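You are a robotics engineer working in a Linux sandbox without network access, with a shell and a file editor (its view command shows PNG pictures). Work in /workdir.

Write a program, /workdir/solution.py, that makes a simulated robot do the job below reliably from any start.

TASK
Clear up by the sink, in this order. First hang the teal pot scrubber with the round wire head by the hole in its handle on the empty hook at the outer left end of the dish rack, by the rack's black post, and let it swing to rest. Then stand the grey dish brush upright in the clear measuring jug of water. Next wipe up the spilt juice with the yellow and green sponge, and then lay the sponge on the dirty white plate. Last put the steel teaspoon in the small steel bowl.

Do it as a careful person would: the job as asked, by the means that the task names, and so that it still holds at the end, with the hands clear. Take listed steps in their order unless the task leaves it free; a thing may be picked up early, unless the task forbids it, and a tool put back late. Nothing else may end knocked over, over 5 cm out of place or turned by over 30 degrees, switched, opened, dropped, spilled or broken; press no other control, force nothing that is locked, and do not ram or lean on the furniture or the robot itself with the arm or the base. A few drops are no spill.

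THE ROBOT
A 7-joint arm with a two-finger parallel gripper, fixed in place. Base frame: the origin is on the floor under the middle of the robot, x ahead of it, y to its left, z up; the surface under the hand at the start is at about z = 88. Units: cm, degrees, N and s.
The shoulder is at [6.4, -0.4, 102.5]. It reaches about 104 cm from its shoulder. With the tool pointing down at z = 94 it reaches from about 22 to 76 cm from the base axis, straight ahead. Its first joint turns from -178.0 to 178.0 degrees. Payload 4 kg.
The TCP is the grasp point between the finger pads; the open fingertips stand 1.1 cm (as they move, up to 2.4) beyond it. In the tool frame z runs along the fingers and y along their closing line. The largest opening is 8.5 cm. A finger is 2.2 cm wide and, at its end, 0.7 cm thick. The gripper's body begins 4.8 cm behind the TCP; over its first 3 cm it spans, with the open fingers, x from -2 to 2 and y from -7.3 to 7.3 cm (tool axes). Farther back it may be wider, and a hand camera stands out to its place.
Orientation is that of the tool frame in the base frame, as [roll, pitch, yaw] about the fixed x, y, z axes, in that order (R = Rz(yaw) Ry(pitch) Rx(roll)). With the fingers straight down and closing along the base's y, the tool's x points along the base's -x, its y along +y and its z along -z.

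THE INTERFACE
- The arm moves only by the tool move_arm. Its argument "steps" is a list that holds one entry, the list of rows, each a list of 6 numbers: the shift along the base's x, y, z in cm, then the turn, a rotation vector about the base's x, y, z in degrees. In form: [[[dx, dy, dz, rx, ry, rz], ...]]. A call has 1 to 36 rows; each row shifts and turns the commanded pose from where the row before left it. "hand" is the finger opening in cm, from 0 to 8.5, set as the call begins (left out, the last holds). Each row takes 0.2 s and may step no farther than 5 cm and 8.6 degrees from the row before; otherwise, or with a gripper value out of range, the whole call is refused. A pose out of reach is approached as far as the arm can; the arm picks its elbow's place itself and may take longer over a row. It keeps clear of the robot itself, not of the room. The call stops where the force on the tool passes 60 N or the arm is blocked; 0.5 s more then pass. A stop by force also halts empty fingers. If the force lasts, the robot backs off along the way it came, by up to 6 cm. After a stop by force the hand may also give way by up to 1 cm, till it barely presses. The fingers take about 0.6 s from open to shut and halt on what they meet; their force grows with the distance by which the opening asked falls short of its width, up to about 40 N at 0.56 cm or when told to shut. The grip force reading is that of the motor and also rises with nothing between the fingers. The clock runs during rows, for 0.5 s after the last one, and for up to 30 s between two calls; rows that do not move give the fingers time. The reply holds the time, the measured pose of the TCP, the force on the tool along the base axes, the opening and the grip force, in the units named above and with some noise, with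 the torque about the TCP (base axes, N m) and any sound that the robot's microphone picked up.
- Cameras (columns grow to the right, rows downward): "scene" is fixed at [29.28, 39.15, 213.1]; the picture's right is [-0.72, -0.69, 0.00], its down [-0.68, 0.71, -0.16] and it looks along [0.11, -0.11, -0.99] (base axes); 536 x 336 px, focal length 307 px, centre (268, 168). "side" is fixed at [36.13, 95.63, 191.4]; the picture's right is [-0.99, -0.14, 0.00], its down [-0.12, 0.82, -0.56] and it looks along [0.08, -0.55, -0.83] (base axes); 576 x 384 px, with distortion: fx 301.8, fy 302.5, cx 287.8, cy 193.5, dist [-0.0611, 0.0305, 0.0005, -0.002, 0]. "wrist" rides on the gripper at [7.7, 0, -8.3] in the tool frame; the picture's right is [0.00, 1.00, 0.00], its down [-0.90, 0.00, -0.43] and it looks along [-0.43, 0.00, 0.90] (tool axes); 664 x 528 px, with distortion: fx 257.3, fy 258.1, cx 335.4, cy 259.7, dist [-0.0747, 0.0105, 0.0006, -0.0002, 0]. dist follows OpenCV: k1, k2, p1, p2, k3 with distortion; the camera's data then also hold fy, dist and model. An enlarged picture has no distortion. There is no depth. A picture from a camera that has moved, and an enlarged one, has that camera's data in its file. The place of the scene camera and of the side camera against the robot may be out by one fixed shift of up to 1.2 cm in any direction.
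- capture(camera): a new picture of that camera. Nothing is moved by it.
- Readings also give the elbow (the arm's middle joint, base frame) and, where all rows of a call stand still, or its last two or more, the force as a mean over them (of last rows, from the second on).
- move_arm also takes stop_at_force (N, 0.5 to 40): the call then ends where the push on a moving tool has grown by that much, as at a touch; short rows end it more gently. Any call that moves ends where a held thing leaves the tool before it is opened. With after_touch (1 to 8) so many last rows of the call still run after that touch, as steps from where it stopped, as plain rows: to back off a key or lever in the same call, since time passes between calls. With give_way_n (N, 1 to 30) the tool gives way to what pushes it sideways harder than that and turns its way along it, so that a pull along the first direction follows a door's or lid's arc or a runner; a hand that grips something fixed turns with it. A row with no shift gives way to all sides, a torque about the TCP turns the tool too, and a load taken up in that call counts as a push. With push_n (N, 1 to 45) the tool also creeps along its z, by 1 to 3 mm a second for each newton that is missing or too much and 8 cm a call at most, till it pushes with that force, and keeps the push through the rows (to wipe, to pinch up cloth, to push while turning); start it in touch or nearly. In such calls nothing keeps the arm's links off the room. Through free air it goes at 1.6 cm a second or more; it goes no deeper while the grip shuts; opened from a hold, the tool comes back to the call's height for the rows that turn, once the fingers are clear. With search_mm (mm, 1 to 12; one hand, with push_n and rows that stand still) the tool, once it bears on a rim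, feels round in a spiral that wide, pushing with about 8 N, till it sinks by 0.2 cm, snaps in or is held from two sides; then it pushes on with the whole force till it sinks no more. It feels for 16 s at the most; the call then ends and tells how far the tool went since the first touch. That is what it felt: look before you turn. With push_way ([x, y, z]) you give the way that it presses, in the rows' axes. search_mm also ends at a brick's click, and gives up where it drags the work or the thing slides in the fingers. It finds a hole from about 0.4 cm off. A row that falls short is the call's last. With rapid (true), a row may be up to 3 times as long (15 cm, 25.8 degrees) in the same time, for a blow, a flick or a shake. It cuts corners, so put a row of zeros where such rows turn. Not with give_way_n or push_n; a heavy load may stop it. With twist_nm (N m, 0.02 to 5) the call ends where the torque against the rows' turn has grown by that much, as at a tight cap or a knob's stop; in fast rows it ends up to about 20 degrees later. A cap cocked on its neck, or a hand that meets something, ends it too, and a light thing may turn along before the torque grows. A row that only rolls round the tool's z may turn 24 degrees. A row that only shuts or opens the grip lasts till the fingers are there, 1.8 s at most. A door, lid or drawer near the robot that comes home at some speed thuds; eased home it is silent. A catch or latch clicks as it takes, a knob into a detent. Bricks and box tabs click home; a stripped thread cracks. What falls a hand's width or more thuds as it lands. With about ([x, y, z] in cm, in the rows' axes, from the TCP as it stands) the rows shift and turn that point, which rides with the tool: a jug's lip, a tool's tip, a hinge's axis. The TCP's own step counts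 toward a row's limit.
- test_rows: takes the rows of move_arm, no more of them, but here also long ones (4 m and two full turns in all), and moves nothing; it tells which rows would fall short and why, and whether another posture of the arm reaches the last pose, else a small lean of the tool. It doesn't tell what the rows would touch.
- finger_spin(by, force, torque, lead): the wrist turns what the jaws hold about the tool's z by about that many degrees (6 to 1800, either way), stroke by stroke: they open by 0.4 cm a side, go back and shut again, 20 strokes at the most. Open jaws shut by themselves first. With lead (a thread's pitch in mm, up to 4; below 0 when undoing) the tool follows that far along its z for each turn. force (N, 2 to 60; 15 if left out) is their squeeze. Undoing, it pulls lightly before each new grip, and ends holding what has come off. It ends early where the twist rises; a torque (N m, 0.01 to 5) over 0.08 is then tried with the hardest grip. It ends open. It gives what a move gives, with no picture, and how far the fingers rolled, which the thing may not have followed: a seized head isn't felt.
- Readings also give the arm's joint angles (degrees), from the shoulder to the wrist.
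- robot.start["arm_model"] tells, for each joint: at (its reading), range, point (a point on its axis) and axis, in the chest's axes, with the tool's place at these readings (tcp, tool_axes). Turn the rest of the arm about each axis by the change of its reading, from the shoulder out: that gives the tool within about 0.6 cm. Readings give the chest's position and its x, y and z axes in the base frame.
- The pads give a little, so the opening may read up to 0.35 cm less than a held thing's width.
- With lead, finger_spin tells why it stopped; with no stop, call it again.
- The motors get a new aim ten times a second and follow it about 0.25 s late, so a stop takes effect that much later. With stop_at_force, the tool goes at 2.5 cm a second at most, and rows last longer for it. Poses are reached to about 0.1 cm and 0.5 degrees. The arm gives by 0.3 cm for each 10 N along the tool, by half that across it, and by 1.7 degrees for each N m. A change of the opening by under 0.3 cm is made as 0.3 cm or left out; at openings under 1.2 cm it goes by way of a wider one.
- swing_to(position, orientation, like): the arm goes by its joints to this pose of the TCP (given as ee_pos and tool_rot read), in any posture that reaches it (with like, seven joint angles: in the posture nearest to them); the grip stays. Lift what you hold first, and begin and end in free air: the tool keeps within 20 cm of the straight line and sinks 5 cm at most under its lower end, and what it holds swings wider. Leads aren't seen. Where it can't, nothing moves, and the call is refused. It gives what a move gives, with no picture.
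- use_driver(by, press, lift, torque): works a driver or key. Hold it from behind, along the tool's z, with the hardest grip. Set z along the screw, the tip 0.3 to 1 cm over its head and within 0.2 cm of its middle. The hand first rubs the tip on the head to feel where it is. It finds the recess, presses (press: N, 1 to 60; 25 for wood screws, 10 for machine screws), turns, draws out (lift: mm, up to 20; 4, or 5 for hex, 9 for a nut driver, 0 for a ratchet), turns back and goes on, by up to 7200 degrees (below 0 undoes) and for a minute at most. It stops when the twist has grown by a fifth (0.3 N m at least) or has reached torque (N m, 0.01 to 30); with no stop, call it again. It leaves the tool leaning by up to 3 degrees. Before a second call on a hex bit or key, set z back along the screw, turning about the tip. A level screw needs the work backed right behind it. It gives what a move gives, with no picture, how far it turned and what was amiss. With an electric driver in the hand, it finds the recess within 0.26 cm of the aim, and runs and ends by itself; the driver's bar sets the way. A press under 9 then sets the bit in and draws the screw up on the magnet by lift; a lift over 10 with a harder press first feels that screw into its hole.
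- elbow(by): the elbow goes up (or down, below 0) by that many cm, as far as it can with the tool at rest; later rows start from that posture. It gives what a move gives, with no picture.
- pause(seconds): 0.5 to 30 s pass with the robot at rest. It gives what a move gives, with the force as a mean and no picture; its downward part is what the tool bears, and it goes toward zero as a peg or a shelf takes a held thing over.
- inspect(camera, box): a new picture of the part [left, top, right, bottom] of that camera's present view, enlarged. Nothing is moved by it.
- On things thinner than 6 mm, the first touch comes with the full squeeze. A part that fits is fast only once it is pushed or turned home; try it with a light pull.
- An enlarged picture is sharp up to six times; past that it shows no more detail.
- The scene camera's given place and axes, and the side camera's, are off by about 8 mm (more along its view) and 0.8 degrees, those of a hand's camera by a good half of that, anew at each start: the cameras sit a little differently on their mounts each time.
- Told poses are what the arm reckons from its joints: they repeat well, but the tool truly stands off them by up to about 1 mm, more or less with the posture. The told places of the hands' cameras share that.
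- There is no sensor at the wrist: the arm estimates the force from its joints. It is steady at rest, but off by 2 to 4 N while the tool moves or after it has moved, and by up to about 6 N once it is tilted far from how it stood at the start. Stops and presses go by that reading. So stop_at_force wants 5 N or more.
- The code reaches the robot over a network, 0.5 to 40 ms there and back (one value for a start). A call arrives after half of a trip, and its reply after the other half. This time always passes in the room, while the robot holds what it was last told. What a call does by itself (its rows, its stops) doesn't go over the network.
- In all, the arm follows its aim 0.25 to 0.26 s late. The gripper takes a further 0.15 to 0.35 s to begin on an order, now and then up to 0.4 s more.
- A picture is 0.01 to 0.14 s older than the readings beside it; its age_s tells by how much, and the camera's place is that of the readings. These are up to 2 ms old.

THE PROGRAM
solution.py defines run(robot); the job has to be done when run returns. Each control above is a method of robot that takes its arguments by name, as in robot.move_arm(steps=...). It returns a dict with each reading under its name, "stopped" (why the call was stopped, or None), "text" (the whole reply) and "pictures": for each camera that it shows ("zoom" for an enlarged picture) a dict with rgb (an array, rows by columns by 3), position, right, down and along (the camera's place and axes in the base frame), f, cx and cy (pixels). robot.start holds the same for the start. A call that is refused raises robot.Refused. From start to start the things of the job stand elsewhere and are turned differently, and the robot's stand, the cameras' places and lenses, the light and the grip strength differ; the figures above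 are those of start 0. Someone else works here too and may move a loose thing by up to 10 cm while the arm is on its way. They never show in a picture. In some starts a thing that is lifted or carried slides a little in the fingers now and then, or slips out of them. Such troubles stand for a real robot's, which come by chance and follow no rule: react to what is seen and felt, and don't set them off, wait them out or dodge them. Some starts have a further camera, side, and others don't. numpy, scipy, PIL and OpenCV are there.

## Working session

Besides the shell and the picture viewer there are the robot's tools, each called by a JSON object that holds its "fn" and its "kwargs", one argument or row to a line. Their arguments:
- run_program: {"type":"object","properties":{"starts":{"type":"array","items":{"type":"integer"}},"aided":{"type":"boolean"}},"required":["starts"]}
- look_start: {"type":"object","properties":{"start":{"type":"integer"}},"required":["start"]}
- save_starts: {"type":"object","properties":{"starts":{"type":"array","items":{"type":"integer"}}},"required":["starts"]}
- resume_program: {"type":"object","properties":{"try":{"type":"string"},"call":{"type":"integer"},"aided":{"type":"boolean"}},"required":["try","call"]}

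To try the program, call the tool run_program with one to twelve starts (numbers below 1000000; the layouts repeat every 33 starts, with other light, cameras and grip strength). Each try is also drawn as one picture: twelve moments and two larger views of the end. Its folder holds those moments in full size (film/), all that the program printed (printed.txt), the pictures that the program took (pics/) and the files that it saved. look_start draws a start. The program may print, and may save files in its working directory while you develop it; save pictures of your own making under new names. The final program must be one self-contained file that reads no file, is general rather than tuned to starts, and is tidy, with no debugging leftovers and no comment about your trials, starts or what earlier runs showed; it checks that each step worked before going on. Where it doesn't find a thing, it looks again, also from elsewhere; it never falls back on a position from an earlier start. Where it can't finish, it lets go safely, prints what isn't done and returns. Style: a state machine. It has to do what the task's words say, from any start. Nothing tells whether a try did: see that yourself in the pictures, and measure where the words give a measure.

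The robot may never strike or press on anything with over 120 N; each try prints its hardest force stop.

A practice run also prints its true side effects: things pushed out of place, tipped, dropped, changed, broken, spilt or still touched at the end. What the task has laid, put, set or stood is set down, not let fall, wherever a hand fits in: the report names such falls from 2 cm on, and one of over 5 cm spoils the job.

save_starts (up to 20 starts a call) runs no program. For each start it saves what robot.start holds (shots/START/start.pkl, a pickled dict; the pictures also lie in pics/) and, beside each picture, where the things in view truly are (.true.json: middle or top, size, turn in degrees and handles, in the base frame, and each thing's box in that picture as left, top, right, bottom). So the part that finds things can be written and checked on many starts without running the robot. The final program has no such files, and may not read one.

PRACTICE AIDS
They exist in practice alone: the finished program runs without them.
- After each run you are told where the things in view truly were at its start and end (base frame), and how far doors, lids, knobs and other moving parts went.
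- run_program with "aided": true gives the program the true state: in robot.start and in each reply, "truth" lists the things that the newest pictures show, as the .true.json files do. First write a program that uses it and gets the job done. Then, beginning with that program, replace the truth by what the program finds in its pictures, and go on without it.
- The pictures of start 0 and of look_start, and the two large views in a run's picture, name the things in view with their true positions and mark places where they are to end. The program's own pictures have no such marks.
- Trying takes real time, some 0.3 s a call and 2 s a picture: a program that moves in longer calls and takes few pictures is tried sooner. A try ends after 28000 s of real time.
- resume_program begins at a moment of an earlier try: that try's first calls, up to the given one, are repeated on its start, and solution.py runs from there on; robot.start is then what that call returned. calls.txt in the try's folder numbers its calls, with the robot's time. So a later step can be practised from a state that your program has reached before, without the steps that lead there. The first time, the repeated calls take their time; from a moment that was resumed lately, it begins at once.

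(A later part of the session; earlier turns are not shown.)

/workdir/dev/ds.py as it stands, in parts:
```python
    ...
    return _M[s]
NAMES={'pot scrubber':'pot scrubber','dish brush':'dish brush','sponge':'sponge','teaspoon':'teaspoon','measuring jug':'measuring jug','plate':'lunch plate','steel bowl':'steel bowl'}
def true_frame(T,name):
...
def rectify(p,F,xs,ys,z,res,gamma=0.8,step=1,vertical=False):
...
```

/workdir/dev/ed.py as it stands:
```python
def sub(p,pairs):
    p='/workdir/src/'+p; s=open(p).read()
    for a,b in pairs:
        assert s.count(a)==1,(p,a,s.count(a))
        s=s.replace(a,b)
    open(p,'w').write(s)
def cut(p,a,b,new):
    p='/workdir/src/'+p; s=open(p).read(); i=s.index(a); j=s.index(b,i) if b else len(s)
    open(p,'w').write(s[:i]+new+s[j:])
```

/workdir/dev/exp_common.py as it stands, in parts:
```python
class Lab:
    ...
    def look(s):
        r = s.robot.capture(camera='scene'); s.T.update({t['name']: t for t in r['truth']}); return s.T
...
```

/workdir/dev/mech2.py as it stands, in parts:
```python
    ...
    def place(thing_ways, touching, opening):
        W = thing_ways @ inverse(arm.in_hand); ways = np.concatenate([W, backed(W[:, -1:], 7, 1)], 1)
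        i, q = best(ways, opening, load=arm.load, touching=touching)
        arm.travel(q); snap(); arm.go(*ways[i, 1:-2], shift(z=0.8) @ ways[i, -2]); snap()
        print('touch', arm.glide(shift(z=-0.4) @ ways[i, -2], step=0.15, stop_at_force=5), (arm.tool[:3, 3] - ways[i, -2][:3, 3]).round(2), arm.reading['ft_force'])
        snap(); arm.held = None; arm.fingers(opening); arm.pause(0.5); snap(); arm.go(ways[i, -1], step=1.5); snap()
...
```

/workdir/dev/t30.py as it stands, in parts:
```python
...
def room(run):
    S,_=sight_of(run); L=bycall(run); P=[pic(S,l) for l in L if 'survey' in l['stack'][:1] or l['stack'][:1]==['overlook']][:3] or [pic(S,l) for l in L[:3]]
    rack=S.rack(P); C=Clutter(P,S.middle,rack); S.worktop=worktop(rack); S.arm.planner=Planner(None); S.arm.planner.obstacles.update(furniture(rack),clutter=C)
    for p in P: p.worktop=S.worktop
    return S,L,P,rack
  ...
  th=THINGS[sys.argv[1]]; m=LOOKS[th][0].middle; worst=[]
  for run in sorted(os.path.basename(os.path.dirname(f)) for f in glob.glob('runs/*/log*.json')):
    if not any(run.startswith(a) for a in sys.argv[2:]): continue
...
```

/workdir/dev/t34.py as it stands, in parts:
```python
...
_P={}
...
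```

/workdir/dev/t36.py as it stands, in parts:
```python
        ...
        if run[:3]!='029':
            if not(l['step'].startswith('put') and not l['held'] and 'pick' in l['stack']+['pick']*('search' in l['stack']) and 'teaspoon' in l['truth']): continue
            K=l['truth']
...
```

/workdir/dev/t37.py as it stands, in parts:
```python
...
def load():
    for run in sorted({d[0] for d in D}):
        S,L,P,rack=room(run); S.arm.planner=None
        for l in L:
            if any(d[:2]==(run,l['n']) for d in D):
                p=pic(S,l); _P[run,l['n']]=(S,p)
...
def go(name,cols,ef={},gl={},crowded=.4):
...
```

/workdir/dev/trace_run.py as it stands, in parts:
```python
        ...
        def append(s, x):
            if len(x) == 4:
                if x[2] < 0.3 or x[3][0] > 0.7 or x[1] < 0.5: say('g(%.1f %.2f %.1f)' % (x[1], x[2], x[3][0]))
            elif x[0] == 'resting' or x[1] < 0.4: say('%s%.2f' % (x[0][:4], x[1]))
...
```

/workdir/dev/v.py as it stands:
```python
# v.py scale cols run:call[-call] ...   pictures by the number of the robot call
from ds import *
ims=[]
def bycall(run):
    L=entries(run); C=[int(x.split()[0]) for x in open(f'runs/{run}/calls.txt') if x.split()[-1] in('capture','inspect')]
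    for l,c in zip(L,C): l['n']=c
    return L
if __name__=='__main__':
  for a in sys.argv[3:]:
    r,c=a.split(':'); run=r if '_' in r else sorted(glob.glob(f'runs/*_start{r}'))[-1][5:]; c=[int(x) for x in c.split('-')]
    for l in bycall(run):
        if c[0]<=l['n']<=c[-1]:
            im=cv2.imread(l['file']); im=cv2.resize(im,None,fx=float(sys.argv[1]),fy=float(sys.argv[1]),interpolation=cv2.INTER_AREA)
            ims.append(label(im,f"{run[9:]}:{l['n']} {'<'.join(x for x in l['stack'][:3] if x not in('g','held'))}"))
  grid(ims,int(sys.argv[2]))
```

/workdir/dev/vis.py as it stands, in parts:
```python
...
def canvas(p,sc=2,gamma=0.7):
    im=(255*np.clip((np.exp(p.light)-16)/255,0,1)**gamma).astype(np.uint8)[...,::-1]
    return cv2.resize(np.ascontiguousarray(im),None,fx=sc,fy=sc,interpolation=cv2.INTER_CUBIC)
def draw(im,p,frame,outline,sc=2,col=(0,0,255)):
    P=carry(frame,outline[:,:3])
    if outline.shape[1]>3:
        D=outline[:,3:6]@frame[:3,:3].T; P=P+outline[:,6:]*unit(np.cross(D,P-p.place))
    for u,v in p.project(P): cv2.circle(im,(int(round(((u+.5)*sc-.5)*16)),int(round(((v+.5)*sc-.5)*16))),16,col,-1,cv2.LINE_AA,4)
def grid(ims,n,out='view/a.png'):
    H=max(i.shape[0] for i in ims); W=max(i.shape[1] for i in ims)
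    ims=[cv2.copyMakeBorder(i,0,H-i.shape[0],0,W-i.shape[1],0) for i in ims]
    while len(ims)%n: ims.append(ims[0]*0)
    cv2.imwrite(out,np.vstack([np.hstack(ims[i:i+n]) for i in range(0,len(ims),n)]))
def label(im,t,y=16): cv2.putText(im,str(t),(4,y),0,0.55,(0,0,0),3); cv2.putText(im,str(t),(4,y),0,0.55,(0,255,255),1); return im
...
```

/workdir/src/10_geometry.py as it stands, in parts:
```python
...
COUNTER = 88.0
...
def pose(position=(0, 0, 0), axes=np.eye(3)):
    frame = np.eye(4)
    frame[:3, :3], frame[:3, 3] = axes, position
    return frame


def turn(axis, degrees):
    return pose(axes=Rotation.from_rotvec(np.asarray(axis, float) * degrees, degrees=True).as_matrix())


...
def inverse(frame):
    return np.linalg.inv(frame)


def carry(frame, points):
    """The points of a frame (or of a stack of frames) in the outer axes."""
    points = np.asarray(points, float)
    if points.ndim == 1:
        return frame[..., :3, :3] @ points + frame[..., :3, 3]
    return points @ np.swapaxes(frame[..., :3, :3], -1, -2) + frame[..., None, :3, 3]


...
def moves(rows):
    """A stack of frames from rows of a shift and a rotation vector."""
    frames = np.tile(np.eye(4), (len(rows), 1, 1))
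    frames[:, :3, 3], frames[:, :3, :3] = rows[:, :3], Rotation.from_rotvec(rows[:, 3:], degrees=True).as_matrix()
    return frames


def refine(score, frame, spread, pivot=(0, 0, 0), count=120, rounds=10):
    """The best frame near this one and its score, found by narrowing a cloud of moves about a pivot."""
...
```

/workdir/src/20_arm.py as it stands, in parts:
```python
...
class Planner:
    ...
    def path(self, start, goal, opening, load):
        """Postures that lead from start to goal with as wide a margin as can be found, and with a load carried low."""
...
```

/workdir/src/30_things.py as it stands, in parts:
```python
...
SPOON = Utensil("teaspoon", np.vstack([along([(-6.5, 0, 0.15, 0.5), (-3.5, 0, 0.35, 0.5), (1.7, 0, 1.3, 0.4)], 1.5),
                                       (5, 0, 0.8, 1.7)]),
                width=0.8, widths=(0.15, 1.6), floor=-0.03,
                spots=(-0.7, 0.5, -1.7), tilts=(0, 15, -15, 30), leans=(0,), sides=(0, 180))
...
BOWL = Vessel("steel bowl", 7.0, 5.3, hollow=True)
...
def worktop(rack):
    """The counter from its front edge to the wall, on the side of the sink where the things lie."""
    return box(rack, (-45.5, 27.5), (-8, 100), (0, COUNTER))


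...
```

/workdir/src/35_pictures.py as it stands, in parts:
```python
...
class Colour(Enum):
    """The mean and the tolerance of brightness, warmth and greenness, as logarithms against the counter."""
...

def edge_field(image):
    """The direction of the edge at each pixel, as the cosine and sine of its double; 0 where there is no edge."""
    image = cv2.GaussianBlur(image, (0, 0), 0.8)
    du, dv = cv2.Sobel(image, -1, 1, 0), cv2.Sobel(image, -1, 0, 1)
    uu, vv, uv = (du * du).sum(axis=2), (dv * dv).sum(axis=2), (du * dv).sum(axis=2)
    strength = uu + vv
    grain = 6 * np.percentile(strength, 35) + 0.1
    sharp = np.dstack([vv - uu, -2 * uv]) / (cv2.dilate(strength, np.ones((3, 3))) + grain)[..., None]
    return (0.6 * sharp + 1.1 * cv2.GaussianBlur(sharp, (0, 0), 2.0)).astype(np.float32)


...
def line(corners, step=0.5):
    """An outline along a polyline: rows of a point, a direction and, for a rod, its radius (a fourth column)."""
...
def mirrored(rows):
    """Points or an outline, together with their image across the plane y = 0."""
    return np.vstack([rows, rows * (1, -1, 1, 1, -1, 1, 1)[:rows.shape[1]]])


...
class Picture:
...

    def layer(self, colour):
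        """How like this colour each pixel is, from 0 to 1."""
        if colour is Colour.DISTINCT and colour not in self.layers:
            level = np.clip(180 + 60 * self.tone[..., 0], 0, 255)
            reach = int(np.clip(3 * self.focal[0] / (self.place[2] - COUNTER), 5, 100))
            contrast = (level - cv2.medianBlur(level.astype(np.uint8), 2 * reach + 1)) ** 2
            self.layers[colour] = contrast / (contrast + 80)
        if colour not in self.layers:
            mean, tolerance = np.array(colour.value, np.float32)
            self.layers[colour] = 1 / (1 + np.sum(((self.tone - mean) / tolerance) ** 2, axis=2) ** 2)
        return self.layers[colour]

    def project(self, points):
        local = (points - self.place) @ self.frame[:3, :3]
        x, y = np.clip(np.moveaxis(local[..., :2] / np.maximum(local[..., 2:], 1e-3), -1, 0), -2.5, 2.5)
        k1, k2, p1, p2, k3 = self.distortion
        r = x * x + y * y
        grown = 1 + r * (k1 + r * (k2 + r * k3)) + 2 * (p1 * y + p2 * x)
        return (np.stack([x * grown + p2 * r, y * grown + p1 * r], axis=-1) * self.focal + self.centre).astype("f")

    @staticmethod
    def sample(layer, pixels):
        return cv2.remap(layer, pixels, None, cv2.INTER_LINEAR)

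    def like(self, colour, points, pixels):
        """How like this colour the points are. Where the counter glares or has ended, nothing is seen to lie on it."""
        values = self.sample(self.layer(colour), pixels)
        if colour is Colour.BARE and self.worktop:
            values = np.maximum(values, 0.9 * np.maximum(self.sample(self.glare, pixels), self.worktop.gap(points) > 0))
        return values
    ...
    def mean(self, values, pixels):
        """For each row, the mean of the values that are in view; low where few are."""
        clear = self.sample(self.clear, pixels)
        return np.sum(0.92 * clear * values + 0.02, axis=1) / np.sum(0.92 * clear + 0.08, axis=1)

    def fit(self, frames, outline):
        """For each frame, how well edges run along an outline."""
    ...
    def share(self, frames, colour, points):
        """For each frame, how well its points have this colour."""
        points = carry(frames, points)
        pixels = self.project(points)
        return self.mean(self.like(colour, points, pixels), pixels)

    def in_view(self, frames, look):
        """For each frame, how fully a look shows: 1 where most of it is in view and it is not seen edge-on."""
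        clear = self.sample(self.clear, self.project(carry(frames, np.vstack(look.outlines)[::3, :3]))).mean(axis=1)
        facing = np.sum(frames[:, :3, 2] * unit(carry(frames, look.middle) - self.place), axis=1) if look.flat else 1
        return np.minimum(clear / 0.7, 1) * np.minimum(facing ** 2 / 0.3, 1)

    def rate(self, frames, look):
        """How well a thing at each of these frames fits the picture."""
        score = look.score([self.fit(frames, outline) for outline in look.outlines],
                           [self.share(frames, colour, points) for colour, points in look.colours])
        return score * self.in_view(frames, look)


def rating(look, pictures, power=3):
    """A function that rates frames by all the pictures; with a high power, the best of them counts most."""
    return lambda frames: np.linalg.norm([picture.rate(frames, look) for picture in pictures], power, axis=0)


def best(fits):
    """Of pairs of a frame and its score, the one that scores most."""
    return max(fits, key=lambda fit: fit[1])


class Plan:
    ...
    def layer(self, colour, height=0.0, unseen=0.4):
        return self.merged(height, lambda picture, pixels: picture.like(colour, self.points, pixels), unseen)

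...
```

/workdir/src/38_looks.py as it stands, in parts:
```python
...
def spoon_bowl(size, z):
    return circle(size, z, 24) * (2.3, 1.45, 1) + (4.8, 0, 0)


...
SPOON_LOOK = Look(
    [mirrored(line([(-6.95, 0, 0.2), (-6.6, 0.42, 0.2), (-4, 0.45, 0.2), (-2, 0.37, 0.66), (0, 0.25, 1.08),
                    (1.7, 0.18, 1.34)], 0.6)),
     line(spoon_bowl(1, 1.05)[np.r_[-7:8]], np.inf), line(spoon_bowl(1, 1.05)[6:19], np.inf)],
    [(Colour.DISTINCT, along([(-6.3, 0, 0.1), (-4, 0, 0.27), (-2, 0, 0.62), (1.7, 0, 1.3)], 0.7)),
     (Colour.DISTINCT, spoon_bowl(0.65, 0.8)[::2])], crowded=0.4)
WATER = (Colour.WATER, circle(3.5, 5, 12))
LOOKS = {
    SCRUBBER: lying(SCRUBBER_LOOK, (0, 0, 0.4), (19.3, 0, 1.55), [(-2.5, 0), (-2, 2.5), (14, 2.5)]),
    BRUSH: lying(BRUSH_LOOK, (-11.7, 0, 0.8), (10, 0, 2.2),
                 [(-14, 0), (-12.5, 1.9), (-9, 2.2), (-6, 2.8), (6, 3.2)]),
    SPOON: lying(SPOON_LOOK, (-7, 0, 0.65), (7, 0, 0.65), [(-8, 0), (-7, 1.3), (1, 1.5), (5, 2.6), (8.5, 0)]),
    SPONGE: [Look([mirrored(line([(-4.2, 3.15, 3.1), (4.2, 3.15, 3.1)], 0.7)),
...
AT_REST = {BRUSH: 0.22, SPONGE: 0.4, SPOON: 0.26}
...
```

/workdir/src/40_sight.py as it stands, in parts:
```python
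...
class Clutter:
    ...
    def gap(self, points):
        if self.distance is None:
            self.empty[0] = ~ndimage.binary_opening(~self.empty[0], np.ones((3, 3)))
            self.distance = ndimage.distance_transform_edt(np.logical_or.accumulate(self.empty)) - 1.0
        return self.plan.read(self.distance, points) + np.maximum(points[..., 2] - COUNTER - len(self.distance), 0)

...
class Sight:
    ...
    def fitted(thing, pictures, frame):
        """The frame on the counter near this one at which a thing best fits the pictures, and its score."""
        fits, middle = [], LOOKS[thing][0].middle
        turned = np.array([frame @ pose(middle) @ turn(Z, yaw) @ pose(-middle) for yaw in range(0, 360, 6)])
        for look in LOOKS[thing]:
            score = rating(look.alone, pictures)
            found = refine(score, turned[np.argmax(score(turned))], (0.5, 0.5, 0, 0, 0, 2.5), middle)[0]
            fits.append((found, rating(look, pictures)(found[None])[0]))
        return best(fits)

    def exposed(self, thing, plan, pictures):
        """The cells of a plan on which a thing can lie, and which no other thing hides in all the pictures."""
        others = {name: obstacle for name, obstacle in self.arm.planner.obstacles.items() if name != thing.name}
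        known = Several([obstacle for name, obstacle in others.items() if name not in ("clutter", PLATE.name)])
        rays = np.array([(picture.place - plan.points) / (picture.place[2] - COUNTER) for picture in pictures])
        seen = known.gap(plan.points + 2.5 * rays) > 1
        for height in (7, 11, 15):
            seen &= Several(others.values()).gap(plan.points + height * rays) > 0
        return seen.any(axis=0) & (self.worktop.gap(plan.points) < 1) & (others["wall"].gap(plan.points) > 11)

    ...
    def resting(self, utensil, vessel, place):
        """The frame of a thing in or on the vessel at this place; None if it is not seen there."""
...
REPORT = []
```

```bash
cd /workdir/dev; export OMP_NUM_THREADS=1 OPENBLAS_NUM_THREADS=1; cat > t38.py <<'EOF'
from t37 import *
from t37 import _P
import t37
t37.load(); R=eval('go("x",%s)'%sys.argv[1]); ims=[]
def crop(x):
    s,_,run,n,g=x; S,p=_P[run,n]; look=max(LOOKS[SPOON],key=lambda k:p.rate(g[None],k)[0]); im=rectify(p,g,(-10,10),(-5,5),0.7,0.07,1,100)
    parts=np.r_[[p.fit(g[None],o)[0] for o in look.outlines],[p.share(g[None],c,q)[0] for c,q in look.colours],p.in_view(g[None],look)]
    label(im,'%s:%d %.2f'%(run[9:],n,s)); cv2.putText(im,' '.join('%d'%(100*v) for v in parts),(4,135),0,.45,(0,0,255),1); return im
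for kind in('zoom','wrist'):
    ims+=[crop(x) for x in sorted(R[kind,False],key=lambda x:-x[0])[:10]]+[crop(x) for x in sorted(R[kind,True],key=lambda x:x[0])[:10]]
ims+=[crop(x) for x in sorted(R['close',True],key=lambda x:x[0])[:5]]
grid(ims,5)
EOF
python t38.py "[H,G],dict(floor=.3)"
```

```text
x              w T [0.   0.08 0.15 0.2 ] F [0.07 0.19 0.29] auc 0.821 z T [0.14 0.16 0.19 0.24] F [0.04 0.18 0.26] auc 0.956 c T [0.12 0.22 0.24 0.28]
```

View /workdir/view/a.png

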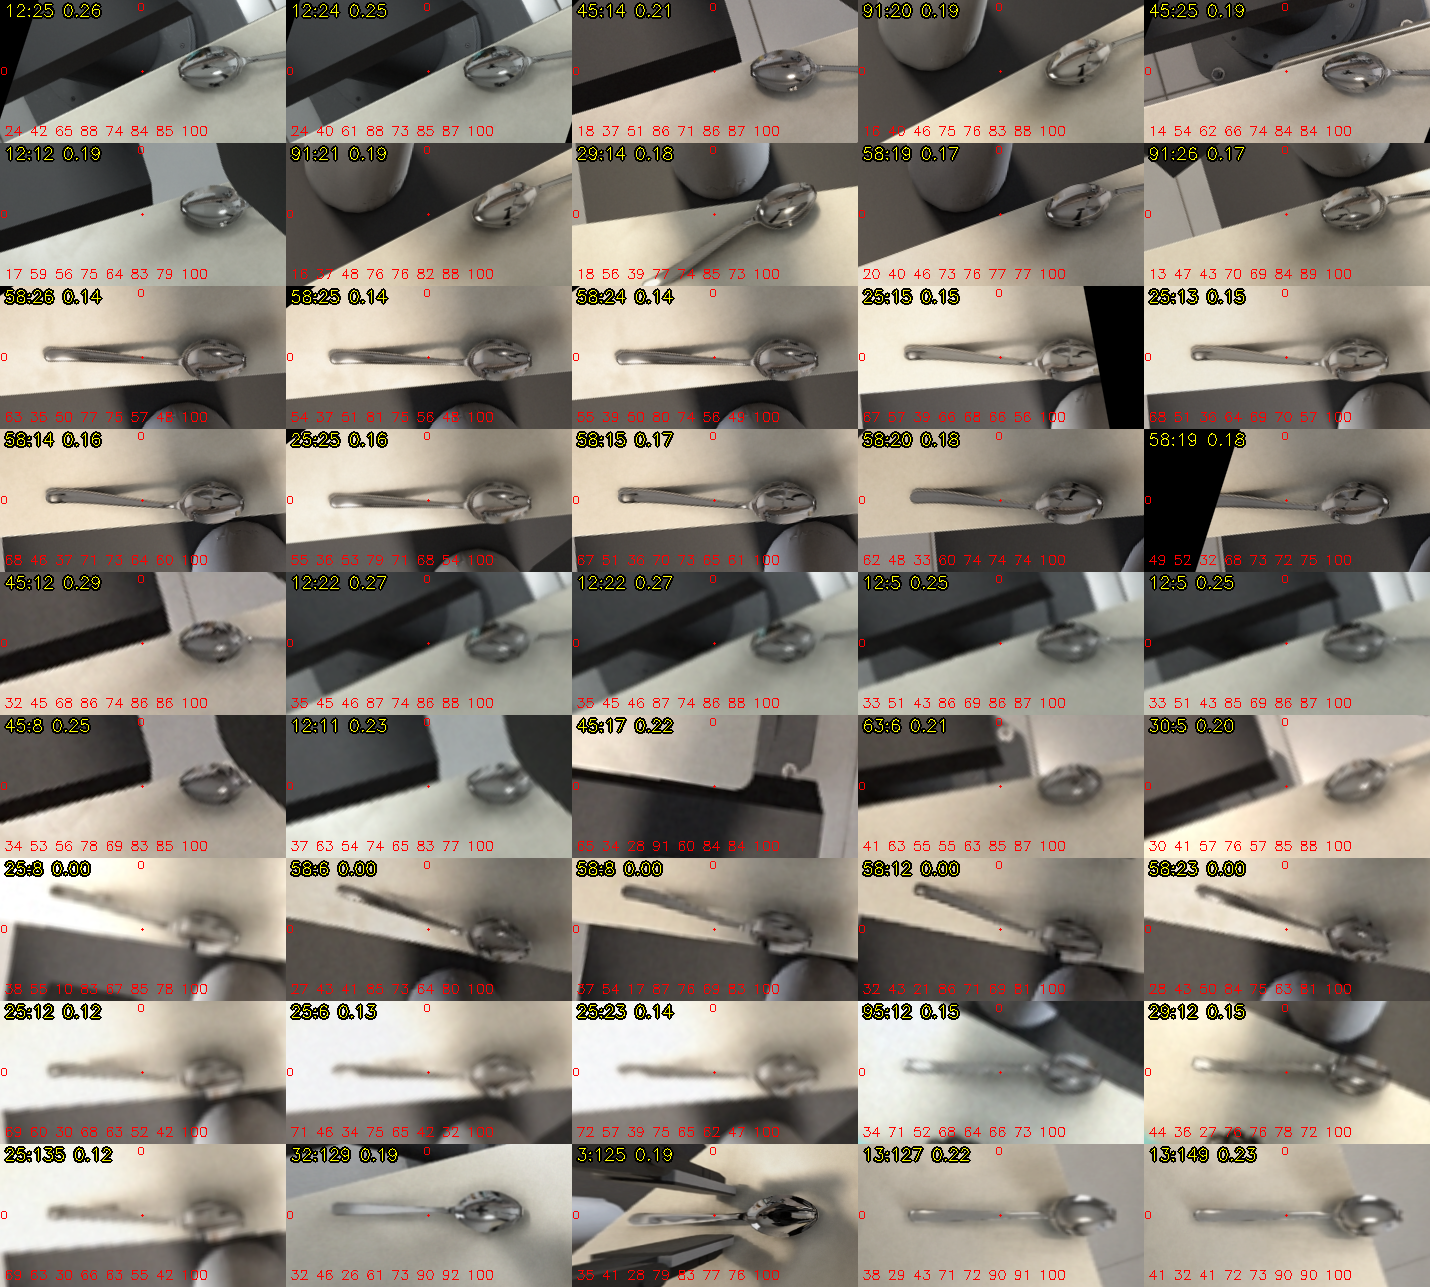

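```bash
cd /workdir/dev; export OMP_NUM_THREADS=1 OPENBLAS_NUM_THREADS=1; python - <<'EOF'
from ed import *
sub('38_looks.py',[("""    [mirrored(line([(-6.95, 0, 0.2), (-6.6, 0.42, 0.2), (-4, 0.45, 0.2), (-2, 0.37, 0.66), (0, 0.25, 1.08),
                    (1.7, 0.18, 1.34)], 0.6)),
     line(spoon_bowl(1, 1.05)[np.r_[-7:8]], np.inf), line(spoon_bowl(1, 1.05)[6:19], np.inf)],""",
"""    [*np.split(mirrored(line([(-6.95, 0, 0.2), (-6.6, 0.42, 0.2), (-4, 0.45, 0.2), (-2, 0.37, 0.66), (0, 0.25, 1.08),
                              (1.7, 0.18, 1.34)], 0.6)), 2), line(spoon_bowl(1, 1.05)[np.r_[-1:24]], np.inf)],""")])
sub('40_sight.py',[("""        fits, middle = [], LOOKS[thing][0].middle
        turned = np.array([frame @ pose(middle) @ turn(Z, yaw) @ pose(-middle) for yaw in range(0, 360, 6)])
""","""        fits, middle, head = [], LOOKS[thing][0].middle, LOOKS[thing][0].outlines[-1][:, :3].mean(axis=0)
        turns = moves(np.pad(np.arange(0, 360, 3.0)[:, None], ((0, 0), (5, 0))))
        turned = np.vstack([frame @ pose(pivot) @ turns @ pose(-pivot) for pivot in (middle, head)])
""")])
EOF
(python t37.py "[H,G],crowded=.7" "[H,G],dict(floor=.4),crowded=.7"  "[H,G],{},dict(c=.03,g=2),crowded=.7" > /tmp/a.txt 2>&1 & python t38.py "[H,G],crowded=.6" ; wait; cat /tmp/a.txt)
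```

```text
x              w T [0.   0.   0.21 0.25] F [0.09 0.23 0.42] auc 0.789 z T [0.22 0.23 0.24 0.28] F [0.06 0.25 0.38] auc 0.933 c T [0.22 0.26 0.29 0.32]
```

View /workdir/view/a.png

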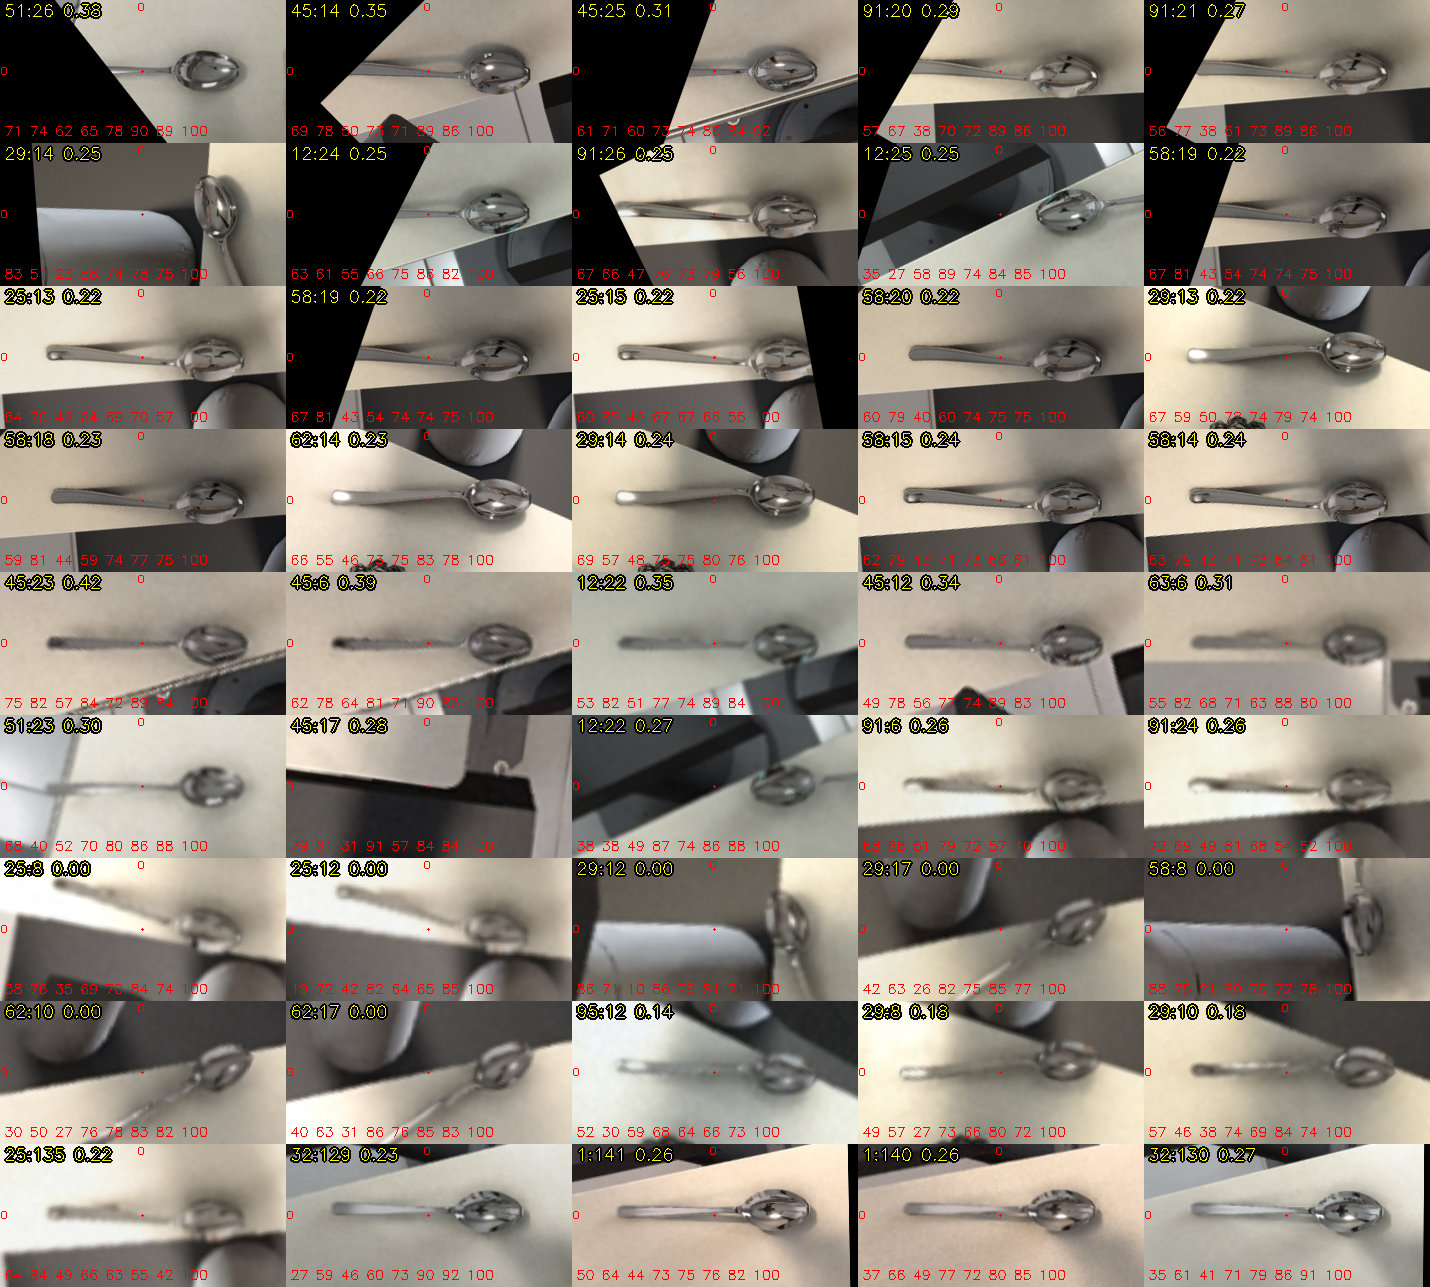

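```bash
cd /workdir/dev; export OMP_NUM_THREADS=1 OPENBLAS_NUM_THREADS=1; python - <<'EOF'
from ed import *
sub('38_looks.py',[("""     (Colour.DISTINCT, spoon_bowl(0.65, 0.8)[::2])], crowded=0.4)""","""     (Colour.GLINTING, spoon_bowl(0.65, 0.8)[::2])], crowded=0.6)""")])
cut('35_pictures.py','    def layer(self, colour):','    def project(','''    def layer(self, colour):
        """How like this colour each pixel is, from 0 to 1."""
        if colour not in self.layers:
            self.layers[colour] = self.likeness(colour, self.focal[0] / (self.place[2] - COUNTER)).astype(np.float32)
        return self.layers[colour]

    def likeness(self, colour, pixels_per_cm):
        if colour is Colour.DISTINCT:
            level, reach = np.clip(180 + 60 * self.tone[..., 0], 0, 255), int(np.clip(3 * pixels_per_cm, 5, 100))
            contrast = (level - cv2.medianBlur(level.astype(np.uint8), 2 * reach + 1)) ** 2
            return contrast / (contrast + 80)
        if colour is Colour.GLINTING:
            uu, vv, uv = (cv2.GaussianBlur(part, (0, 0), 0.35 * pixels_per_cm) for part in slopes(self.light))
            across = uu + vv - np.hypot(uu - vv, 2 * uv)
            return across / (across + 0.27)
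        mean, tolerance = np.array(colour.value, np.float32)
        return 1 / (1 + np.sum(((self.tone - mean) / tolerance) ** 2, axis=2) ** 2)

''')
cut('35_pictures.py','def edge_field(image):','    strength = uu + vv','''def slopes(image):
    """The squares and the product of a picture's slopes along its rows and columns."""
    image = cv2.GaussianBlur(image, (0, 0), 0.8)
    du, dv = cv2.Sobel(image, -1, 1, 0), cv2.Sobel(image, -1, 0, 1)
    return (du * du).sum(axis=2), (dv * dv).sum(axis=2), (du * dv).sum(axis=2)


def edge_field(image):
    """The direction of the edge at each pixel, as the cosine and sine of its double; 0 where there is no edge."""
    uu, vv, uv = slopes(image)
''')
cut('40_sight.py','    @staticmethod\n    def fitted(','    def exposed(','''    def fitted(self, thing, pictures, frame):
        """The frame on the counter near this one at which a thing best fits the pictures, and its score."""
        fits, middle, head = [], LOOKS[thing][0].middle, LOOKS[thing][0].outlines[-1][:, :3].mean(axis=0)
        turns = moves(np.pad(np.arange(0, 360, 3.0)[:, None], ((0, 0), (5, 0))))
        turned = np.vstack([frame @ pose(pivot) @ turns @ pose(-pivot) for pivot in (middle, head)])
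        borne = 1.0
        if isinstance(thing, Utensil):
            borne = np.mean(self.worktop.gap(carry(turned, thing.balls[:, :3] * (1, 1, 0))) < 0.5, axis=1)
        for look in LOOKS[thing]:
            score = rating(look.alone, pictures)
            found = refine(score, turned[np.argmax(score(turned) * borne)], (0.5, 0.5, 0, 0, 0, 2.5), middle)[0]
            fits.append((found, rating(look, pictures)(found[None])[0]))
        return best(fits)

''')
EOF
cat > t39.py <<'EOF'
# the spoon set with the sources as they are
from t37 import *
from t37 import _P
import t37
t37.load(); R={}; ims=[]
for run,n,kind,f,lab in D:
    S,p=_P[run,n]; g,s=S.fitted(SPOON,[p],f); T=f if lab=='T' else [d[3] for d in D if d[0]==run and d[4]=='T'][0]; e=err(g,T); b=np.array([4.8,0,0])
    c='T' if np.hypot(*e[:2])<1.5 and abs(e[2])<10 else 'h' if np.linalg.norm(carry(g,b)-carry(T,b))<3 else 'f'
    R.setdefault((kind,c),[]).append((s,0,run,n,g))
def crop(x):
    s,_,run,n,g=x; S,p=_P[run,n]; look=max(LOOKS[SPOON],key=lambda k:p.rate(g[None],k)[0]); im=rectify(p,g,(-10,10),(-5,5),0.7,0.07,1,100)
    parts=np.r_[[p.fit(g[None],o)[0] for o in look.outlines],[p.share(g[None],c,q)[0] for c,q in look.colours],p.in_view(g[None],look)]
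    label(im,'%s:%d %.2f'%(run[9:],n,s)); cv2.putText(im,' '.join('%d'%(100*v) for v in parts),(4,135),0,.45,(0,0,255),1); return im
for k in sorted(R):
    print(k,len(R[k]),np.percentile([x[0] for x in R[k]],[0,10,50,90,100]))
    if k[1]!='T': ims+=([crop(x) for x in sorted(R[k],key=lambda x:-x[0])[:5]]+[np.zeros((143,286,3),np.uint8)]*5)[:5]
grid(ims,5)
for run in sorted({d[0] for d in D if d[0][:3]=='029'}):
    S,L,P,rack=room(run); T=[d[3] for d in D if d[0]==run and d[4]=='T'][0]; t=[l['known'] for l in L][-1]
    R0=true_frame(t,'rack'); print(run[9:],'rack',err(rack,R0),'spoon x',carry(inverse(rack),T[:3,3])[0].round(1),end=' | ')
EOF
python t39.py
```

```text
('close', 'T') 36 [0.22 0.27 0.32 0.4  0.43]
('wrist', 'T') 71 [0.14 0.18 0.26 0.34 0.41]
('wrist', 'f') 121 [0.04 0.06 0.09 0.17 0.28]
('wrist', 'h') 12 [0.11 0.16 0.2  0.22 0.23]
('zoom', 'T') 62 [0.16 0.23 0.28 0.36 0.43]
('zoom', 'f') 58 [0.   0.04 0.06 0.11 0.15]
('zoom', 'h') 3 [0.15 0.15 0.17 0.23 0.25]
12 rack [-0.81 -0.14 -0.36] spoon x -42.3 | 18 rack [ 0.27 -0.49  0.37] spoon x -40.8 | 25 rack [ 0.54 -0.44  0.55] spoon x -44.1 | 29 rack [ 0.75 -0.12 -0.56] spoon x -44.0 | 30 rack [ 0.51  0.08 -0.49] spoon x -45.4 | 45 rack [-0.78 -0.4  -0.12] spoon x -42.2 | 51 rack [ 0.57 -0.25 -0.61] spoon x -41.6 | 58 rack [ 0.42 -0.53  0.62] spoon x -43.9 | 62 rack [0.26 0.   0.53] spoon x -43.2 | 63 rack [ 0.98 -0.98  1.35] spoon x -44.7 | 91 rack [-0.36 -0.49  0.33] spoon x -43.3 | 95 rack [ 0.26  0.03 -0.73] spoon x -43.6 | 
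```

View /workdir/view/a.png

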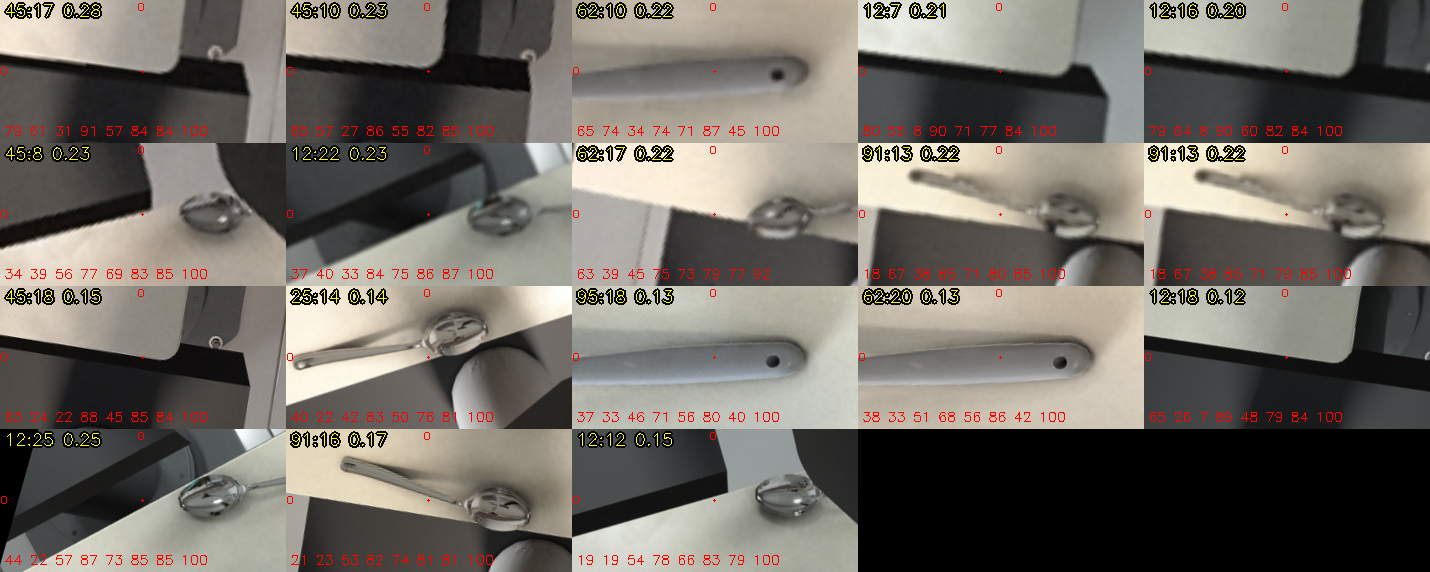

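```bash
cd /workdir/dev; export OMP_NUM_THREADS=1 OPENBLAS_NUM_THREADS=1; python - <<'EOF'
from ed import *
sub('40_sight.py',[("""            borne = np.mean(self.worktop.gap(carry(turned, thing.balls[:, :3] * (1, 1, 0))) < 0.5, axis=1)""",
"""            borne = np.mean(1 / (1 + self.worktop.gap(carry(turned, thing.balls[:, :3] * (1, 1, 0))) ** 2), axis=1)""")])
EOF
cat > t40.py <<'EOF'
# zoom against wide scores at true places, for the searches that zoomed
from t30 import *
for run in sorted(os.path.basename(os.path.dirname(f)) for f in glob.glob('runs/*/log*.json')):
    if run[:3]=='029' or run[:3]<'017': continue
    L=bycall(run)
    if not any(l['kind']=='zoom' and 'search' in l['stack'] for l in L): continue
    S,L,P,rack=room(run); o=[]
    for l in L:
        if l['kind']=='wrist': w=l
        elif 'search' in l['stack']:
            p=pic(S,l)
            for k,th in THINGS.items():
                T=true_frame(l['known'],th.name)
                if T is None or abs(l['known'][NAMES[th.name]]['centre'][2]-90)>6: continue
                if np.linalg.norm(p.project(carry(T,LOOKS[th][0].middle))-(166,132))<25:
                    o.append('%s@%d %.2f>%.2f'%(k,l['n'],S.fitted(th,[pic(S,w)],T)[1],S.fitted(th,[p],T)[1]))
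    if o: print(run,*o)
EOF
cat > t41.py <<'EOF'
# the in-bowl check: with the spoon (after the release) and without (all other pictures that show the bowl)
from t30 import *
R={True:[],False:[]}
for run in sorted(os.path.basename(os.path.dirname(f)) for f in glob.glob('runs/*/log*.json')):
    if not any(run.startswith(a) for a in sys.argv[1:]): continue
    S,L,P,rack=room(run); n=0
    for l in L[::-1]:
        if l['kind']!='wrist' or 'steel bowl' not in l['known'] or l['held']: continue
        B=true_frame(l['known'],'steel bowl'); sp=l['known'].get('teaspoon'); inside=bool(sp and np.linalg.norm(np.array(sp['centre'][:2])-B[:2,3])<7)
        p=pic(S,l); look=LOOKS[BOWL][0]
        if 'resting' not in l['stack'] or not l['step'].startswith('put'):
            if inside or p.in_view(B[None],look)[0]<.95 or np.linalg.norm(p.place-B[:3,3])>52 or n>1: continue
            n+=1
        S.picture=lambda: p; REPORT.clear(); AT_REST[SPOON]=-1; f=S.resting(SPOON,BOWL,B); s=REPORT[-1][1]
        im=canvas(p,3,1)
        for o in SPOON_LOOK.outlines: draw(im,p,f,o[::2],3)
        u,v=(3*p.project(B[:3,3]+3*Z)).astype(int); im=cv2.copyMakeBorder(im,110,110,110,110,0)[v:v+220,u:u+220]
        look=LOOKS[SPOON][0].alone; parts=np.r_[[p.fit(f[None],o)[0] for o in look.outlines],[p.share(f[None],c,q)[0] for c,q in look.colours],p.in_view(f[None],look)]
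        cv2.putText(im,' '.join('%d'%(100*v) for v in parts),(4,212),0,.45,(0,0,255),1)
        R[inside].append((s,label(im,'%s:%d %.2f'%(run[9:],l['n'],s))))
for k in R: print(k,len(R[k]),np.percentile([x[0] for x in R[k]],[0,10,25,50,90,100]))
grid([x[1] for x in sorted(R[True],key=lambda x:x[0])[:12]+sorted(R[False],key=lambda x:-x[0])[:12]],6)
EOF
python t40.py > /tmp/a.txt 2>&1 & python t41.py 028 025 023 018 017; wait; cat /tmp/a.txt
```

```text
True 17 [0.38 0.4  0.4  0.45 0.52 0.54]
False 19 [0.08 0.09 0.1  0.13 0.2  0.2 ]
023_start0 spoon@172 0.38>0.40 spoon@188 0.35>0.41
023_start1 spoon@141 0.26>0.25
023_start3 spoon@184 0.30>0.32 bowl@210 0.52>0.55
025_start12 spoon@128 0.33>0.34 spoon@132 0.40>0.37
025_start13 spoon@128 0.27>0.30
025_start3 spoon@132 0.28>0.35
027_start21 brush@84 0.30>0.36
027_start5 brush@71 0.31>0.37 brush@72 0.31>0.37 brush@73 0.31>0.37 brush@78 0.30>0.33 brush@81 0.35>0.36 brush@82 0.35>0.36 brush@92 0.32>0.34 brush@93 0.32>0.34 brush@117 0.33>0.38 brush@118 0.33>0.37 brush@119 0.33>0.37 brush@123 0.35>0.36 brush@134 0.33>0.34 brush@135 0.33>0.34 brush@159 0.33>0.37 brush@160 0.33>0.37 brush@161 0.33>0.36 brush@165 0.34>0.36 brush@176 0.32>0.34 brush@177 0.32>0.34 brush@201 0.32>0.37 brush@202 0.32>0.37 brush@203 0.32>0.37 brush@207 0.34>0.35 brush@217 0.33>0.34 brush@218 0.33>0.34 brush@242 0.33>0.37 brush@243 0.33>0.37 brush@244 0.33>0.37 brush@248 0.34>0.36 brush@259 0.33>0.34 brush@260 0.33>0.34 brush@284 0.32>0.38 brush@290 0.35>0.36 brush@301 0.33>0.34 brush@302 0.33>0.34 brush@326 0.32>0.36 brush@328 0.32>0.36 brush@332 0.35>0.36 brush@342 0.31>0.34
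028_start13 spoon@150 0.29>0.30
028_start22 spoon@129 0.32>0.34 spoon@142 0.26>0.27
028_start23 spoon@138 0.33>0.39
028_start27 spoon@127 0.28>0.30
028_start28 spoon@121 0.39>0.39
028_start30 spoon@162 0.31>0.31 spoon@167 0.37>0.39
028_start32 spoon@130 0.23>0.27
```

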